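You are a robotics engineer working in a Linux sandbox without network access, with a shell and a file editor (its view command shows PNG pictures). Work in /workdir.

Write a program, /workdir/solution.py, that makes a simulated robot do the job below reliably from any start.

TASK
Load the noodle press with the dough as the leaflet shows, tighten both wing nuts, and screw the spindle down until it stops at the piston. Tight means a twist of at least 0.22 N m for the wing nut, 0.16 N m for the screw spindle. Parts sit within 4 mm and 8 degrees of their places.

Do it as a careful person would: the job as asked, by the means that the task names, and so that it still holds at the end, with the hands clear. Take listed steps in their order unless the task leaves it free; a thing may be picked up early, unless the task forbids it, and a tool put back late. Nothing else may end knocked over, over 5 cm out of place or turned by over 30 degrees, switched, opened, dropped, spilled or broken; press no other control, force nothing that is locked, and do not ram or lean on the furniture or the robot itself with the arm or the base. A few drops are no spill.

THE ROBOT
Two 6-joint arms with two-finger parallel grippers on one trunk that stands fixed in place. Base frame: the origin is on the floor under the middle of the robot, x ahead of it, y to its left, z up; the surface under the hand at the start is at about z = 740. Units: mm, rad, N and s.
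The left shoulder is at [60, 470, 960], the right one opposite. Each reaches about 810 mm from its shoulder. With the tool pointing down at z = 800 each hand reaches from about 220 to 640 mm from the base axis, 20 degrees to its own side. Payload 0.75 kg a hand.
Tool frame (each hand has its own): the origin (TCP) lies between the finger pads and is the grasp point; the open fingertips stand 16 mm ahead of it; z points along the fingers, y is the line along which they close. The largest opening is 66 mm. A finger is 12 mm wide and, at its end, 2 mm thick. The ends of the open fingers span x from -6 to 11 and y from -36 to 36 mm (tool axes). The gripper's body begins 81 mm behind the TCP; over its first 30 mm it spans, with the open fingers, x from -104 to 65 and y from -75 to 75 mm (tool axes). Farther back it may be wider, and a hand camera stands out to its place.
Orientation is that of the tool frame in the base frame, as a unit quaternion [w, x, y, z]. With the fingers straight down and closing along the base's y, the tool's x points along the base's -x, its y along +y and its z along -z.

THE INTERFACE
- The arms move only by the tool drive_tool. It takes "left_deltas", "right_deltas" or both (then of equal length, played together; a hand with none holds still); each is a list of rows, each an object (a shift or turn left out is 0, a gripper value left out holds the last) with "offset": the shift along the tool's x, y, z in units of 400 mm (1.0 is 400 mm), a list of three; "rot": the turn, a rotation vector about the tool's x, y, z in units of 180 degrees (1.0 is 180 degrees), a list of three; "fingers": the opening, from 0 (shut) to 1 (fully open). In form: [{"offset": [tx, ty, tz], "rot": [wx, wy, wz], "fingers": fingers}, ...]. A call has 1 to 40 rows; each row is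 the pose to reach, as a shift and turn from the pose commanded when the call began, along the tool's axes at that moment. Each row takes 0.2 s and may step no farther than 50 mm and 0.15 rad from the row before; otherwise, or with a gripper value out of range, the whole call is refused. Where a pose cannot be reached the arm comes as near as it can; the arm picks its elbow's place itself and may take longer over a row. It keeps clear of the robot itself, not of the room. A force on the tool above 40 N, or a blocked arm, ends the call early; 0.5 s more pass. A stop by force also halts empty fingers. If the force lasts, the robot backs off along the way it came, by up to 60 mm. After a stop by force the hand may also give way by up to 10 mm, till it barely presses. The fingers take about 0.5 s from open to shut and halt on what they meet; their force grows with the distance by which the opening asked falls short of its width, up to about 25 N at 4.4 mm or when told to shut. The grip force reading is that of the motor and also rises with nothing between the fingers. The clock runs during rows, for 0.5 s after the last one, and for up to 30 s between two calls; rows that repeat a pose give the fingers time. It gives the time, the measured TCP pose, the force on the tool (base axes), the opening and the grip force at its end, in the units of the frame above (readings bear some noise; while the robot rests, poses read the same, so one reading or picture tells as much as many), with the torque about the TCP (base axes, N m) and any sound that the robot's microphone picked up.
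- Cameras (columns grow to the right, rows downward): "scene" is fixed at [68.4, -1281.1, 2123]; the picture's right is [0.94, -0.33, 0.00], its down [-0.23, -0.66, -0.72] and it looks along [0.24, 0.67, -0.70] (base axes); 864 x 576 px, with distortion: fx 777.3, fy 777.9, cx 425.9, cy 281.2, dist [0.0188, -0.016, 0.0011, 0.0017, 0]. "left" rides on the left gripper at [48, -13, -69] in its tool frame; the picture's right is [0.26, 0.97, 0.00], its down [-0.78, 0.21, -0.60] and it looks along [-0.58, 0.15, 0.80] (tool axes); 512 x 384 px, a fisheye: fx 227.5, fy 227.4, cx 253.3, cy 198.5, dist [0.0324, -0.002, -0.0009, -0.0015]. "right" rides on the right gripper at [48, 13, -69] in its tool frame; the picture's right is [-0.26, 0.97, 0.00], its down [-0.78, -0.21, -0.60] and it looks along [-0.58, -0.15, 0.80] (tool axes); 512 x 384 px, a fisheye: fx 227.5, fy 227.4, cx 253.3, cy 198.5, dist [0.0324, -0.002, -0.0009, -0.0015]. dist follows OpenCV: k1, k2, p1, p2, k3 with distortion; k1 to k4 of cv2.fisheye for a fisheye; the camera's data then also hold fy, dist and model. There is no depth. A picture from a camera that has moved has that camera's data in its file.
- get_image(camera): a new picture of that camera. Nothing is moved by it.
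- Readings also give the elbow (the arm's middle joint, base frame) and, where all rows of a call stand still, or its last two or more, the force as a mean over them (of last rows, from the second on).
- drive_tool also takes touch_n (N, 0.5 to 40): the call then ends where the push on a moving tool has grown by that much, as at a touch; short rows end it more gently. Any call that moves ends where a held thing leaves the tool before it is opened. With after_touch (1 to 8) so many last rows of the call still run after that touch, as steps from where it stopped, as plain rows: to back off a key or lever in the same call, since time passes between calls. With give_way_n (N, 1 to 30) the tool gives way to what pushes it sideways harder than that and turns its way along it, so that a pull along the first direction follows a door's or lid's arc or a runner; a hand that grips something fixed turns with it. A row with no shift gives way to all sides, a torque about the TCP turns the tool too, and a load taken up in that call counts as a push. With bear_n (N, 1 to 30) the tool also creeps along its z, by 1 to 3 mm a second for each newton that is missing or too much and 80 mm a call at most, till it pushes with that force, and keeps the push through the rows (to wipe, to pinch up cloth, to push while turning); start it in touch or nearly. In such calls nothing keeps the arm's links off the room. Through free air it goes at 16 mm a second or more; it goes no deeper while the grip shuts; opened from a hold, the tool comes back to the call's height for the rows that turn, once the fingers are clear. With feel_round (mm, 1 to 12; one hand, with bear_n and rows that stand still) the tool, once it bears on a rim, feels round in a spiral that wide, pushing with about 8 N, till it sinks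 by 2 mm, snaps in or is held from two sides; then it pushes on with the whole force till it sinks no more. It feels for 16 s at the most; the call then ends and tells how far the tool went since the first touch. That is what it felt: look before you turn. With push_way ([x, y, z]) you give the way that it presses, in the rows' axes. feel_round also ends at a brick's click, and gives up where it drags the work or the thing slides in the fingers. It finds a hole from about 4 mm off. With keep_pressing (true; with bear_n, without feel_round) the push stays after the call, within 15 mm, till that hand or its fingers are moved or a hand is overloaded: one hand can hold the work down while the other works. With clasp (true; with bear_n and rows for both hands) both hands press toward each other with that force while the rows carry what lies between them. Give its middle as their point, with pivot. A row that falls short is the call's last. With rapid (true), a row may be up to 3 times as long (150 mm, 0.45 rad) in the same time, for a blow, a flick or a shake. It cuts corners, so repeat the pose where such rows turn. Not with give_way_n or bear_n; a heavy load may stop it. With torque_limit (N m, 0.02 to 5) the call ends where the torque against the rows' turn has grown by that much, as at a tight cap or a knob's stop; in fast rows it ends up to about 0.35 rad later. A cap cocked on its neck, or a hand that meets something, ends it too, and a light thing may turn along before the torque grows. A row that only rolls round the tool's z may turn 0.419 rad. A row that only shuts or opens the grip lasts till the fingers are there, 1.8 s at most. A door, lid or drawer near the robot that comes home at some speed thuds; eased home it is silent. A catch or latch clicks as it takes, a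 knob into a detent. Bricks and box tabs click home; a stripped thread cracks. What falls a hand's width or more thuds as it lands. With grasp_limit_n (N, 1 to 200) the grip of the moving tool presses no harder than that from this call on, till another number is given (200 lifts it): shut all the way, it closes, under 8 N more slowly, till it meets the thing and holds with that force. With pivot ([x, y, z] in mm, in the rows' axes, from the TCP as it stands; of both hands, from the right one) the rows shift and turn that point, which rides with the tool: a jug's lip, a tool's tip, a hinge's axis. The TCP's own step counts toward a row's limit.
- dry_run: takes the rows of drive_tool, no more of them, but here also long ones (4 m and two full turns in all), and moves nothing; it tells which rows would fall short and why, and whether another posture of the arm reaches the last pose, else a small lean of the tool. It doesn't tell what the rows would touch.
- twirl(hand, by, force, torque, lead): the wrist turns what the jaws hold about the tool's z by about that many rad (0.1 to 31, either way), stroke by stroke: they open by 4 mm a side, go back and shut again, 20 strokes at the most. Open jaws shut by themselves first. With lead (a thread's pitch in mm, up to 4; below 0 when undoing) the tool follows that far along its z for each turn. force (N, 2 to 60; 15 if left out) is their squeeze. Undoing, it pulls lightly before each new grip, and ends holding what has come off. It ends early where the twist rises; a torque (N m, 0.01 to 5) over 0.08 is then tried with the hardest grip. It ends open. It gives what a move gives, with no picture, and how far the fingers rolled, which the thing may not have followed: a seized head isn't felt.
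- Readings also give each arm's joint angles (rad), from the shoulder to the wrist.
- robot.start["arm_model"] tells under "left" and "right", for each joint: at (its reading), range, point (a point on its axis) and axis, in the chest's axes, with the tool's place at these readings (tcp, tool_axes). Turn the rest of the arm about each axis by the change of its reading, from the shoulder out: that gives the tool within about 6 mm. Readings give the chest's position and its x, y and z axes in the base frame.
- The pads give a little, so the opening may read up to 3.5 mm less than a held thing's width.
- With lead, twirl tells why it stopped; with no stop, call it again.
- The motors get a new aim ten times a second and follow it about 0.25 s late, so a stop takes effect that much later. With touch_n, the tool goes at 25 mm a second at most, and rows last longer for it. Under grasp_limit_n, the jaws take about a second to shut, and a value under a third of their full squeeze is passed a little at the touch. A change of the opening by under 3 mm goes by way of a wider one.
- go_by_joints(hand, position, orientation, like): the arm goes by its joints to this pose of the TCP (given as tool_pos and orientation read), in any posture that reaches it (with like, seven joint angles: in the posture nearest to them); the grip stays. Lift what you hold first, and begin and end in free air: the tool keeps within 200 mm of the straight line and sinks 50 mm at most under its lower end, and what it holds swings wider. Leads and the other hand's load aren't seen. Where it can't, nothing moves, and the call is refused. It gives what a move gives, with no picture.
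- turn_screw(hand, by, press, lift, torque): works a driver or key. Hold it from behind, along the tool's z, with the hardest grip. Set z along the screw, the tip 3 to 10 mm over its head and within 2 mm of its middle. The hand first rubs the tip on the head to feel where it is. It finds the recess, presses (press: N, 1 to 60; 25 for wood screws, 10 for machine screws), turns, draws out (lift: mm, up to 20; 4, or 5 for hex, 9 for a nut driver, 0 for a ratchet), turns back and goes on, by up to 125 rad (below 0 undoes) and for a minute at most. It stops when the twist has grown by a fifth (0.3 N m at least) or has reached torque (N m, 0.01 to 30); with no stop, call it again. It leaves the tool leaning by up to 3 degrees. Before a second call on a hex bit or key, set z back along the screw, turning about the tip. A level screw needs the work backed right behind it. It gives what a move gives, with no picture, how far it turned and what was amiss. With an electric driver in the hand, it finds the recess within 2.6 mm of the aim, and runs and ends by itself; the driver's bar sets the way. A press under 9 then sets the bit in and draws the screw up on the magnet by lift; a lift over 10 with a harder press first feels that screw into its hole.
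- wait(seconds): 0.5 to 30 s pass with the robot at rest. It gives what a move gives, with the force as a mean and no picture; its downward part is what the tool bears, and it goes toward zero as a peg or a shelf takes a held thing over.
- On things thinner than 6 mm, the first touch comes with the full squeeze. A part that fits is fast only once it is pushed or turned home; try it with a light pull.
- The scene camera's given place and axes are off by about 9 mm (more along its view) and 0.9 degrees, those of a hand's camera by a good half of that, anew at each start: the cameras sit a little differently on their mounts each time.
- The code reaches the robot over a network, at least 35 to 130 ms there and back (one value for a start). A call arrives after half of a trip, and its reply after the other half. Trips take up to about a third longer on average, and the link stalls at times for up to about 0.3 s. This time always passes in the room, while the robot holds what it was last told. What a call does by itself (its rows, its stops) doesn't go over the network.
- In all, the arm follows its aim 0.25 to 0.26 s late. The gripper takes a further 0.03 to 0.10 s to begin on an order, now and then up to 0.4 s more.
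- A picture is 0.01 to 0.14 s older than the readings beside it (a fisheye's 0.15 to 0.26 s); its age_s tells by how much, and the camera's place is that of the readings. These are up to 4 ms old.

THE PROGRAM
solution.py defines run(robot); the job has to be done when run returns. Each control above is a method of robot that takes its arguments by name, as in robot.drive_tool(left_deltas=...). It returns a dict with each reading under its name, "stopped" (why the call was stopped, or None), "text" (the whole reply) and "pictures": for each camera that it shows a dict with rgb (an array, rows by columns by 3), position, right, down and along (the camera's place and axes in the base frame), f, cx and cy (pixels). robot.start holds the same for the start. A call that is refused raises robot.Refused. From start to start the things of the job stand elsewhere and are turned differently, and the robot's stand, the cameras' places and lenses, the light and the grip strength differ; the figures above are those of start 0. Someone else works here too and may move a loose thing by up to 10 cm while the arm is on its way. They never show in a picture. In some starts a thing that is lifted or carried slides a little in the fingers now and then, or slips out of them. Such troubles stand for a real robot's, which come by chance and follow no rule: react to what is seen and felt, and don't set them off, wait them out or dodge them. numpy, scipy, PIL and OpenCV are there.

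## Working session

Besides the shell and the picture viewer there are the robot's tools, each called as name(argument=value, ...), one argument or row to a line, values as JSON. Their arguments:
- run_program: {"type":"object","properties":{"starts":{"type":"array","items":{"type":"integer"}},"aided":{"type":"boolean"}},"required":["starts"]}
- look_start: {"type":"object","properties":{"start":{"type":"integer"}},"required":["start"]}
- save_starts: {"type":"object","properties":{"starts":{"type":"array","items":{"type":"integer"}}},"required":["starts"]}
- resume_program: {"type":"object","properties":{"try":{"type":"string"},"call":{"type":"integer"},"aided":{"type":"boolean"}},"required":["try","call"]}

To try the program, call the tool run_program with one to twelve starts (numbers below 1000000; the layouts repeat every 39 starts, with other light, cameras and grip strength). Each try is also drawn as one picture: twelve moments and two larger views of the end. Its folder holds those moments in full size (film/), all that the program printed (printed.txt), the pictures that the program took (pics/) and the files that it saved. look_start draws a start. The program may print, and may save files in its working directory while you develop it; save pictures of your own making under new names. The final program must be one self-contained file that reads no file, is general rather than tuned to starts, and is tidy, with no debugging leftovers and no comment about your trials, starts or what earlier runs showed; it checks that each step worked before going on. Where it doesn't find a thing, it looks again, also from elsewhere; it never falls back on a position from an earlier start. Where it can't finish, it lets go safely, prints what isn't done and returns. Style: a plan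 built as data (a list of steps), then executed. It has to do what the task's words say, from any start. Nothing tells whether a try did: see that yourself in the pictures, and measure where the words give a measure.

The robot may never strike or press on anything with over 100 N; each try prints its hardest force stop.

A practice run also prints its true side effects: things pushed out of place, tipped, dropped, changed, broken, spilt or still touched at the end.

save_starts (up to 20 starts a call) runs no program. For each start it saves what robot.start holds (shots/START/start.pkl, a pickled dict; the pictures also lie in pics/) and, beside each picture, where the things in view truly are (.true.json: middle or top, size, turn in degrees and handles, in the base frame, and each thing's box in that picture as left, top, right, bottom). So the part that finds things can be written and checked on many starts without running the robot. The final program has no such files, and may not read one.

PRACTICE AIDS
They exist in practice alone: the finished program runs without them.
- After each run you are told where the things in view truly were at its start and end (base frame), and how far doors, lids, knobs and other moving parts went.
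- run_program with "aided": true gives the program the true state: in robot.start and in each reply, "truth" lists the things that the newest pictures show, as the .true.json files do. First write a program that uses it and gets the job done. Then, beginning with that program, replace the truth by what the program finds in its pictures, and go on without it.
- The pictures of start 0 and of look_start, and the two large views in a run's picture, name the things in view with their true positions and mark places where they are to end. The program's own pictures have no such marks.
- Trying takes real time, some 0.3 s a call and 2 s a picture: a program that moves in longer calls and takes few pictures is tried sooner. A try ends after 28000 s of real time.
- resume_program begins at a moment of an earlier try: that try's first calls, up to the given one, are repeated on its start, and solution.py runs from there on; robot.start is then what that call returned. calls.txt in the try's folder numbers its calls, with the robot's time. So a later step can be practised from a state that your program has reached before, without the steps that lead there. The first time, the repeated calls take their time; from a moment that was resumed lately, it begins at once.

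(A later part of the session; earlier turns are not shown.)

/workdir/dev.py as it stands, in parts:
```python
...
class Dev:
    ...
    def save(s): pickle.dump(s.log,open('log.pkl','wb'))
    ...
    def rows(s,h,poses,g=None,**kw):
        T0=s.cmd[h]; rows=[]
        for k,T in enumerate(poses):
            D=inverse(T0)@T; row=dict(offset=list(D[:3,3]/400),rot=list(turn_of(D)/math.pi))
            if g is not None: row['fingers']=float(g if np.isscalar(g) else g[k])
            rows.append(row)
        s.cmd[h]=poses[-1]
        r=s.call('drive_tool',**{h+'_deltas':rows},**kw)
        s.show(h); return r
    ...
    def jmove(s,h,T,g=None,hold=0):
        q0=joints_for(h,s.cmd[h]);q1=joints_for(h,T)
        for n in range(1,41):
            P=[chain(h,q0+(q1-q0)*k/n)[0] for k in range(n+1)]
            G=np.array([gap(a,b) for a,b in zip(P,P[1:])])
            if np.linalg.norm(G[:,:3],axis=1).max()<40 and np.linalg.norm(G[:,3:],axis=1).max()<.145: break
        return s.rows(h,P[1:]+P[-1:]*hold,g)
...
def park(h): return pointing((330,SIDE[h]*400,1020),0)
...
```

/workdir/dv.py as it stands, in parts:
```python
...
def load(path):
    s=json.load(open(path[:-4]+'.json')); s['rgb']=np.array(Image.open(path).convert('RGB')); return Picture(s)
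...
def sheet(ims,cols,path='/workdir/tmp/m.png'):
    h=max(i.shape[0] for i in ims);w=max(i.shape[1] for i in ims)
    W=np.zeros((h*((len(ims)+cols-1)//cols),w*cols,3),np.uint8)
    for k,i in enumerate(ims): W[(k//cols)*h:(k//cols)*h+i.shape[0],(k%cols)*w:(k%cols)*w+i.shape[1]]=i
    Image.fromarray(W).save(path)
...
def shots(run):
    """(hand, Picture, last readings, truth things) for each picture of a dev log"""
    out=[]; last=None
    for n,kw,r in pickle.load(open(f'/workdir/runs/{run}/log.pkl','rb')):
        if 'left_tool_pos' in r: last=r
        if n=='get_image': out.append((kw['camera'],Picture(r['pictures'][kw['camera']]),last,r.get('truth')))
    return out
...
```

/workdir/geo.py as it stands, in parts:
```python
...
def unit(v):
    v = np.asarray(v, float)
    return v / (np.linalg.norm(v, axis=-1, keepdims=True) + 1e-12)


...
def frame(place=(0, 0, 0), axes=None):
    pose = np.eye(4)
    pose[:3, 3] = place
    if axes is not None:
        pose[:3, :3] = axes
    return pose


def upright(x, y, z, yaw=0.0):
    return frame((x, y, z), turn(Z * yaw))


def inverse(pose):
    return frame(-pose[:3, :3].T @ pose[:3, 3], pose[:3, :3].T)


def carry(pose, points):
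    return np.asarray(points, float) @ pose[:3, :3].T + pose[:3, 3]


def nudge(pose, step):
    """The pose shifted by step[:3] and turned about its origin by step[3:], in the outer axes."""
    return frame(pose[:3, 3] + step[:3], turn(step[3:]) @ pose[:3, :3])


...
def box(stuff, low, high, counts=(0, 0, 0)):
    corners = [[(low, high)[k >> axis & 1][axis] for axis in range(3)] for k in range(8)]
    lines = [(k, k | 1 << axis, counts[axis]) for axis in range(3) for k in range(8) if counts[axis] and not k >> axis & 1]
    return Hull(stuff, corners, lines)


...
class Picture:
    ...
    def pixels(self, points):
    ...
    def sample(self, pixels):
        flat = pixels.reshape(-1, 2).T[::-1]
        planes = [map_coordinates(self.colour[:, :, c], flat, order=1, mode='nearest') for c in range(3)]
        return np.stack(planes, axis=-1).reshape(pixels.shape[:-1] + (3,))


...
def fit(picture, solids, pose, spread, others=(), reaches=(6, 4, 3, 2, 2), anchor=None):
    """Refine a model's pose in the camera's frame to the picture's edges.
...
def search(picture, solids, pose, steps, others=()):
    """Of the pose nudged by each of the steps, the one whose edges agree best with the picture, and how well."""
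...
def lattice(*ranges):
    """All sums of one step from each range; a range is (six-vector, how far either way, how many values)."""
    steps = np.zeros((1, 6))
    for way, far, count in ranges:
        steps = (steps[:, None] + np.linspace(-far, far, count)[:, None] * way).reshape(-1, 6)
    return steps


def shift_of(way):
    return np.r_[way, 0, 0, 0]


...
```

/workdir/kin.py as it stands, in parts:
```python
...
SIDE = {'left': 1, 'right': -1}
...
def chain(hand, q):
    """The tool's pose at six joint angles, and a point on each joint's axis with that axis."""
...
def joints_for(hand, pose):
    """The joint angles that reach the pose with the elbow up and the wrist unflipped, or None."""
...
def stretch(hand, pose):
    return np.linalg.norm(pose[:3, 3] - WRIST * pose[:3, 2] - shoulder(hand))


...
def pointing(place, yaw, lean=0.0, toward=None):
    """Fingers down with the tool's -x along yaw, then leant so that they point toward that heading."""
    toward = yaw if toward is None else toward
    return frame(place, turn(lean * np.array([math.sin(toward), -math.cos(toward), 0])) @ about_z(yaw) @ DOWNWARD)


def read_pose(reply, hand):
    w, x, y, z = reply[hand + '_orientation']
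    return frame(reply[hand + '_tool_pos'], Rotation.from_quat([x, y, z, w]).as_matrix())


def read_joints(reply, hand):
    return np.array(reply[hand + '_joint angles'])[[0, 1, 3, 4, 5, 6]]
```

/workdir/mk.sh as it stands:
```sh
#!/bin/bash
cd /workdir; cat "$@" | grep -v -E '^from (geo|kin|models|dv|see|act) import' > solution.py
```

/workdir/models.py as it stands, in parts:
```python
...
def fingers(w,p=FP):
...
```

View /workdir/tmp/m.png

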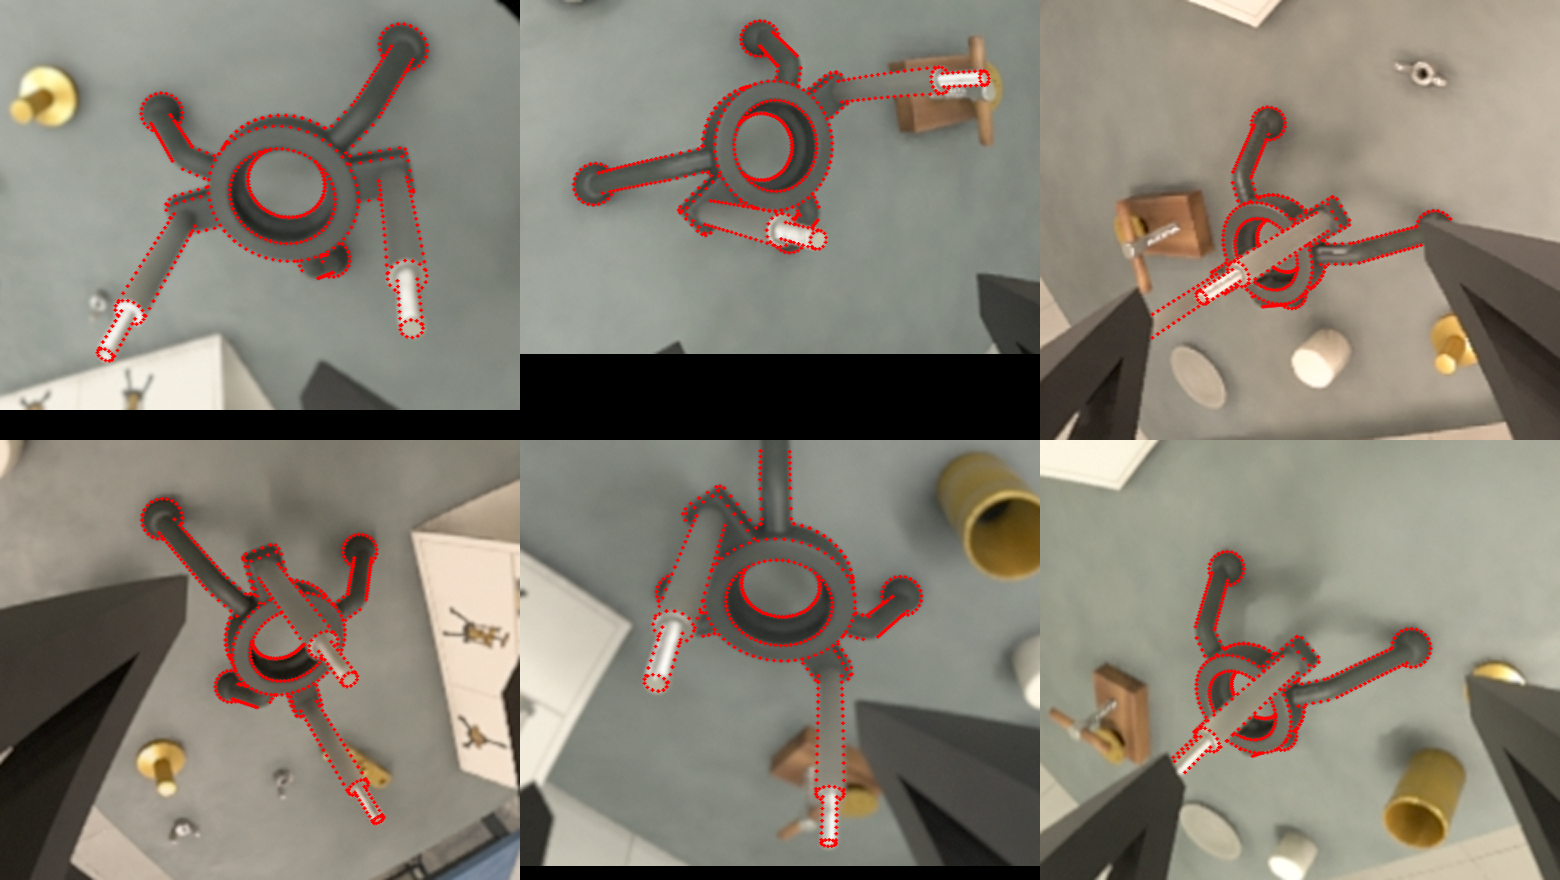

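```bash
cd /workdir; cat > tmp/a.py <<'E'
import sys,glob; sys.path.insert(0,'/workdir')
from dv import *; from models import *
ims=[]; fs=sorted(glob.glob('runs/007_start35/pics/*scene.png'))[1:]
cam=load(fs[0]).told[:3,3]; p=np.array([430,230,930.]); v=unit(cam-p); z=unit(-Z+v*v[2])
for f,A,ax in zip(fs,(np.column_stack([np.cross(v,z),v,z]),np.column_stack([v,np.cross(z,v),z])),(0,1)):
    pic=load(f); T=inverse(pic.told)@frame(p,A)
    F=fingers(66)
    Tb,m=search(pic,F,T,lattice((shift_of(X),30,31),(shift_of(Y),30,31)))
    T,sh,_=fit(pic,F,Tb,np.diag([5,5,5,.02,.02,.02]))
    u,v=np.meshgrid(np.arange(-150,150,.45),np.arange(-260,30,.45))
    P=np.zeros(u.shape+(3,));P[...,ax]=u;P[...,2]=v
    im=(255*(pic.sample(pic.pixels(carry(T,P.reshape(-1,3))).reshape(u.shape+(2,)))/255)**.55).astype(np.uint8).copy()
    for k in range(-150,150,25): im[::3,int((k+150)/.45)]=(255,0,0) if k%50==0 else (0,0,255)
    for k in range(-250,30,25): im[int((k+260)/.45),::3]=(255,0,0) if k%50==0 else (0,0,255)
    ims.append(im)
sheet(ims[:2],2)
E
python3 tmp/a.py
```

```text
(no output)
```

View /workdir/tmp/m.png

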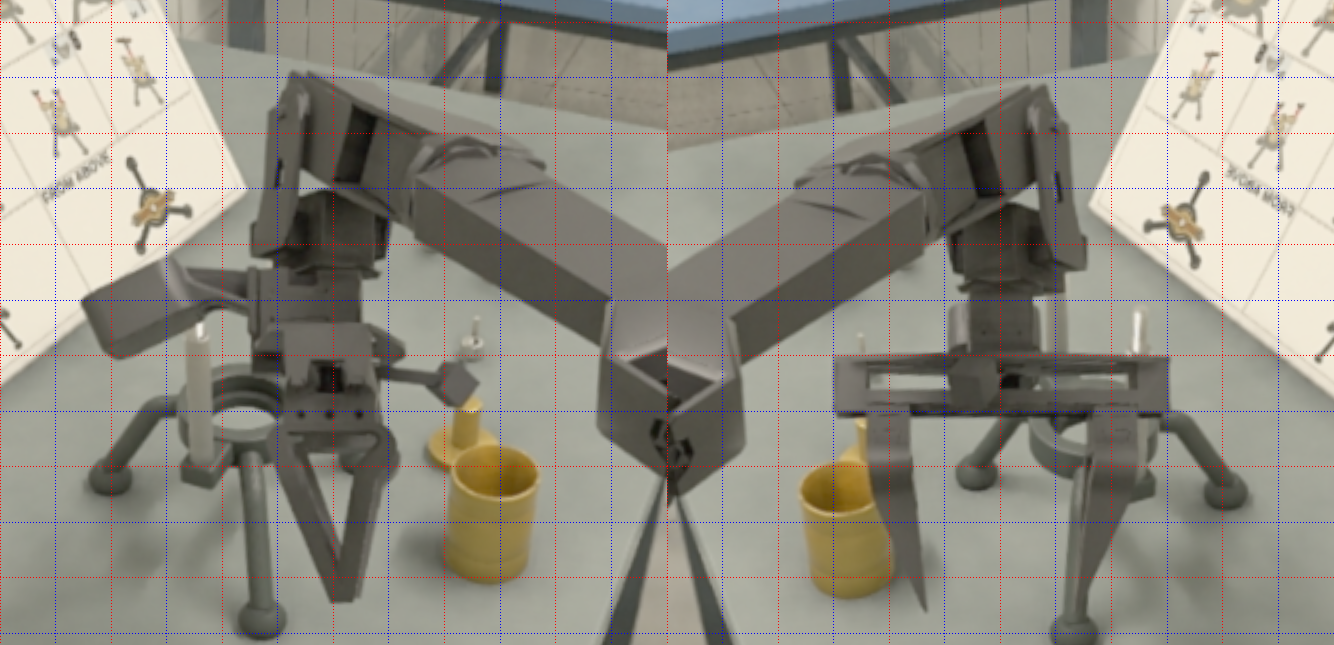

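```bash
cd /workdir
cat > tmp/feas.py <<'E'
import sys; sys.path.insert(0,'/workdir')
from dv import *; from models import *
def gripper(h,w):
    k=SIDE[h]
    return fingers(w)+[box(7,(-25,-75,-105),(25,75,-72)),box(7,(25,-13*k-13,-98),(66,-13*k+13,-76)),box(7,(-37,-30,-160),(35,30,-85)),box(7,(-113,-25,-145),(-35,25,-97)),box(7,(-27,w/2+7,-72),(25,w/2+27,-52)),box(7,(-27,-w/2-27,-72),(25,-w/2-7,-52))]
def dist(s,P):
    if isinstance(s,Hull): return (P@s.faces[:,:3].T+s.faces[:,3]).max(1)
    h=(P-s.a)@s.axis; r=np.linalg.norm(P-s.a-h[:,None]*s.axis,axis=1); return np.maximum(r-s.radius,np.maximum(-h,h-s.length))
zs=np.arange(95,209,4.); posts=np.array([(0,k*58,z) for k in(-1,1) for z in zs]); rad=np.where(posts[:,2]<183,7,4)
for name,h,w,ztip in [('disc','left',57,98),('barrel','left',58,142),('dough','left',48,160),('piston','right',22,170)]:
  G=gripper(h,w); print(name)
  for ring in [(420,20),(420,-30),(470,20),(470,-80),(470,120),(520,20),(520,-30),(520,-80),(520,120),(570,20),(570,70)]:
    out=[]
    for syaw in (0,-20*SIDE[h],-40*SIDE[h]):
      best=None
      for lean in range(0,75,5):
        for head in range(-120,121,5):
          for flip in (0,180):
            if lean==0 and flip: continue
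            T=pointing((0,0,0),math.radians(head+flip),math.radians(lean),math.radians(head))
            c=[T[:3,:3]@[x,0,15.3] for x in (-1,9)]; c=min(c,key=lambda v:v[2])
            T[:3,3]=np.r_[ring,740+ztip]-c
            if stretch(h,T)>597 or stretch(h,nudge(T,np.r_[0,0,50,0,0,0]))>603: continue
            q=joints_for(h,T)
            if abs(q[5])>2.95: continue
            P=carry(inverse(T)@upright(*ring,740,math.radians(syaw)),posts)
            cl=min((dist(s,P)-rad).min() for s in G)
            if cl>3 and (best is None or (lean==best[0] and cl>best[3])): best=(lean,head,flip,round(cl))
        if best: break
      out.append(best)
    print(ring,out)
E
python3 tmp/feas.py
```

```text
disc
(420, 20) [(0, 45, 0, 5), (0, 115, 0, 5), (0, 95, 0, 5)]
(420, -30) [(40, 0, 180, 5), (40, -20, 180, 5), (40, -40, 180, 5)]
(470, 20) [(10, -75, 0, 6), (10, -70, 0, 3), (40, -40, 180, 5)]
(470, -80) [(45, -5, 180, 5), (40, -20, 180, 5), (40, -40, 180, 5)]
(470, 120) [(0, 45, 0, 5), (0, 115, 0, 5), (0, 95, 0, 5)]
(520, 20) [(40, 0, 180, 5), (40, -20, 180, 5), (40, -40, 180, 5)]
(520, -30) [(40, 0, 180, 5), (40, -20, 180, 5), (40, -40, 180, 5)]
(520, -80) [(55, -10, 0, 8), (45, -20, 0, 8), (40, -40, 180, 5)]
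(520, 120) [(0, 45, 0, 5), (0, 115, 0, 5), (0, 95, 0, 5)]
(570, 20) [(40, 0, 180, 5), (40, -20, 180, 5), (40, -40, 0, 4)]
(570, 70) [(40, 0, 180, 5), (40, -20, 180, 5), (40, -40, 0, 4)]
barrel
(420, 20) [(5, -90, 180, 24), (5, -110, 180, 24), (5, -120, 180, 21)]
(420, -30) [(15, -70, 0, 15), (15, -80, 0, 11), (20, -100, 0, 5)]
(470, 20) [(10, -65, 180, 9), (15, -85, 0, 13), (20, -105, 0, 7)]
(470, -80) [(45, -10, 0, 5), (40, -20, 0, 8), (35, -40, 0, 6)]
(470, 120) [(0, 105, 0, 22), (0, 85, 0, 22), (0, 65, 0, 22)]
(520, 20) [(20, -65, 180, 4), (25, -80, 0, 3), (30, -40, 0, 4)]
(520, -30) [(40, -5, 180, 5), (35, -20, 0, 6), (30, -40, 0, 4)]
(520, -80) [(55, -15, 0, 6), (45, -25, 0, 8), (40, -40, 180, 7)]
(520, 120) [(5, -90, 180, 24), (5, -110, 180, 24), (5, 35, 180, 19)]
(570, 20) [(40, 0, 180, 7), (35, -20, 0, 6), (30, -40, 0, 4)]
(570, 70) [(30, 0, 0, 4), (30, -20, 0, 4), (30, -40, 0, 4)]
dough
(420, 20) [(5, -90, 180, 27), (5, -105, 180, 23), (5, -105, 180, 18)]
(420, -30) [(15, -80, 180, 16), (15, -30, 180, 8), (15, -30, 180, 8)]
(470, 20) [(15, -90, 180, 23), (15, -75, 0, 12), (15, -40, 0, 10)]
(470, -80) [(35, -80, 180, 12), (35, -35, 0, 8), (35, -40, 0, 14)]
(470, 120) [(0, -95, 0, 28), (0, -115, 0, 28), (0, 45, 0, 28)]
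(520, 20) [(25, -80, 180, 15), (25, -20, 0, 12), (25, -40, 0, 12)]
(520, -30) [(35, -75, 180, 9), (30, -35, 180, 5), (30, -35, 180, 8)]
(520, -80) [(45, -75, 180, 7), (45, -30, 0, 13), (40, -40, 180, 12)]
(520, 120) [(5, -85, 180, 23), (5, -85, 180, 18), (5, -85, 180, 13)]
(570, 20) [(35, -10, 180, 7), (30, -30, 180, 6), (30, -50, 180, 6)]
(570, 70) [(25, -10, 180, 6), (25, -20, 0, 12), (25, -40, 0, 12)]
piston
(420, 20) [(15, 75, 0, 25), (15, 40, 180, 21), (15, 20, 180, 21)]
(420, -30) [(5, 105, 0, 31), (5, 105, 0, 31), (5, 105, 0, 28)]
(470, 20) [(20, 40, 180, 11), (20, 40, 180, 20), (20, 60, 180, 20)]
(470, -80) [(5, 105, 0, 31), (5, 115, 0, 31), (5, 115, 0, 31)]
(470, 120) [(45, 35, 180, 8), (45, 40, 0, 19), (45, 40, 0, 31)]
(520, 20) [(30, 30, 180, 15), (30, 30, 180, 17), (30, 35, 180, 17)]
(520, -30) [(20, 30, 180, 17), (20, 30, 180, 17), (20, 60, 180, 20)]
(520, -80) [(15, 75, 0, 25), (15, 0, 180, 21), (15, 60, 180, 21)]
(520, 120) [(55, 35, 0, 11), (50, 45, 180, 12), (50, 45, 180, 24)]
(570, 20) [(40, 25, 180, 12), (40, 35, 0, 20), (40, 40, 0, 30)]
(570, 70) [(50, 35, 180, 7), (50, 40, 0, 22), (50, 40, 0, 32)]
```

```bash
cd /workdir
cat > exp.py <<'E'
def run(robot):
    d=Dev(robot); d.loud=False
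    try:
        for h in SIDE: d.jmove(h,park(h))
        h='right'; T=pointing((440,-110,985),.7,.15); d.jmove(h,T); q0=joints_for(h,T)
        way=np.array([1,1,-1,1,1,1])
        for k in list(np.arange(0,48,2))+list(np.arange(48,-20,-2)):
            d.rows(h,[chain(h,q0+k*way/1000)[0]])
        for n in (2,4,8):
          for k0,k1 in ((-20,10),(10,40),(40,70),(70,40),(40,10),(10,-20)):
            d.rows(h,[chain(h,q0+(k0+(k1-k0)*j/n)*way/1000)[0] for j in range(1,n+1)])
        d.jmove(h,T)
        for j in (3,4):
          for k in list(np.arange(0,36,2))+list(np.arange(36,-10,-2)):
            d.rows(h,[chain(h,q0+k*np.eye(6)[j]/1000)[0]])
    finally: d.save()
E
./mk.sh geo.py kin.py dev.py exp.py
```

```text
(no output)
```

run_program(
  starts=[0],
)

```text
start 0: the program ran to its end; ended at 151 s after 162 calls; force stops 0; side effects: none; picture: runs/008_start0/film.png
truly, at the start (base frame, mm): noodle disc middle [627.0, 275.0, 782.0], turned 66.0 degrees; press barrel middle [388.0, 220.0, 775.0], turned 83.0 degrees; rice dough roll middle [346.0, 27.0, 762.0], turned 26.0 degrees; piston middle [423.0, -141.0, 762.0], turned -70.0 degrees; bridge bar middle [435.0, -387.0, 750.0], turned 45.0 degrees; wing nut middle [460.0, -259.0, 752.0], turned 53.0 degrees; wing nut middle [620.0, -210.0, 752.0], turned 143.0 degrees; screw spindle middle [603.0, 220.0, 786.0], turned -24.0 degrees; press stand middle [544.0, 20.0, 844.0], turned -90.0 degrees; steel saucer middle [420.0, 340.0, 745.0], turned 90.0 degrees; parts block middle [615.0, 247.0, 760.0], turned -114.0 degrees
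truly, at the end (base frame, mm): noodle disc middle [627.0, 275.0, 782.0], turned 66.0 degrees; press barrel middle [388.0, 220.0, 775.0], turned 83.0 degrees; rice dough roll middle [346.0, 27.0, 762.0], turned 26.0 degrees; piston middle [423.0, -141.0, 762.0], turned -70.0 degrees; bridge bar middle [435.0, -387.0, 750.0], turned 45.0 degrees; wing nut middle [460.0, -259.0, 752.0], turned 53.0 degrees; wing nut middle [620.0, -210.0, 752.0], turned 143.0 degrees; screw spindle middle [603.0, 220.0, 786.0], turned -24.0 degrees; press stand middle [544.0, 20.0, 844.0], turned -90.0 degrees; steel saucer middle [420.0, 340.0, 745.0], turned 90.0 degrees; parts block middle [615.0, 247.0, 760.0], turned -114.0 degrees; leaflet middle [816.0, -290.0, 873.0], turned -80.0 degrees
```

```bash
cd /workdir; cat > tmp/a.py <<'E'
import sys; sys.path.insert(0,'/workdir')
from dv import *
import matplotlib; matplotlib.use('Agg'); import matplotlib.pyplot as plt
L=[r for n,kw,r in pickle.load(open('runs/008_start0/log.pkl','rb')) if n=='drive_tool'][2:]
h='right'
C=np.array([joints_for(h,r['cmd'][h]) for r in L]);Q=np.array([joints_for(h,read_pose(r,h)) for r in L]);J=np.array([read_joints(r,h) for r in L]);P=np.array([r[h+'_tool_pos'] for r in L])
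f,a=plt.subplots(4,2,figsize=(16,11));a=a.ravel()
for j in range(6): a[j].plot((C[:,j]-C[0,j])*1e3,'k');a[j].plot((Q[:,j]-C[0,j])*1e3,'r.-');a[j].plot((J[:,j]-C[0,j])*1e3,'b.',ms=2);a[j].grid()
a[6].plot(P-P[0],'.-');a[6].grid();a[7].plot((P-P[77])[77:],'.-');a[7].grid()
plt.tight_layout();plt.savefig('tmp/m.png',dpi=90)
E
python3 tmp/a.py
```

```text
Traceback (most recent call last):
  File "/workdir/tmp/a.py", line 3, in <module>
    import matplotlib; matplotlib.use('Agg'); import matplotlib.pyplot as plt
    ^^^^^^^^^^^^^^^^^
ModuleNotFoundError: No module named 'matplotlib'
```

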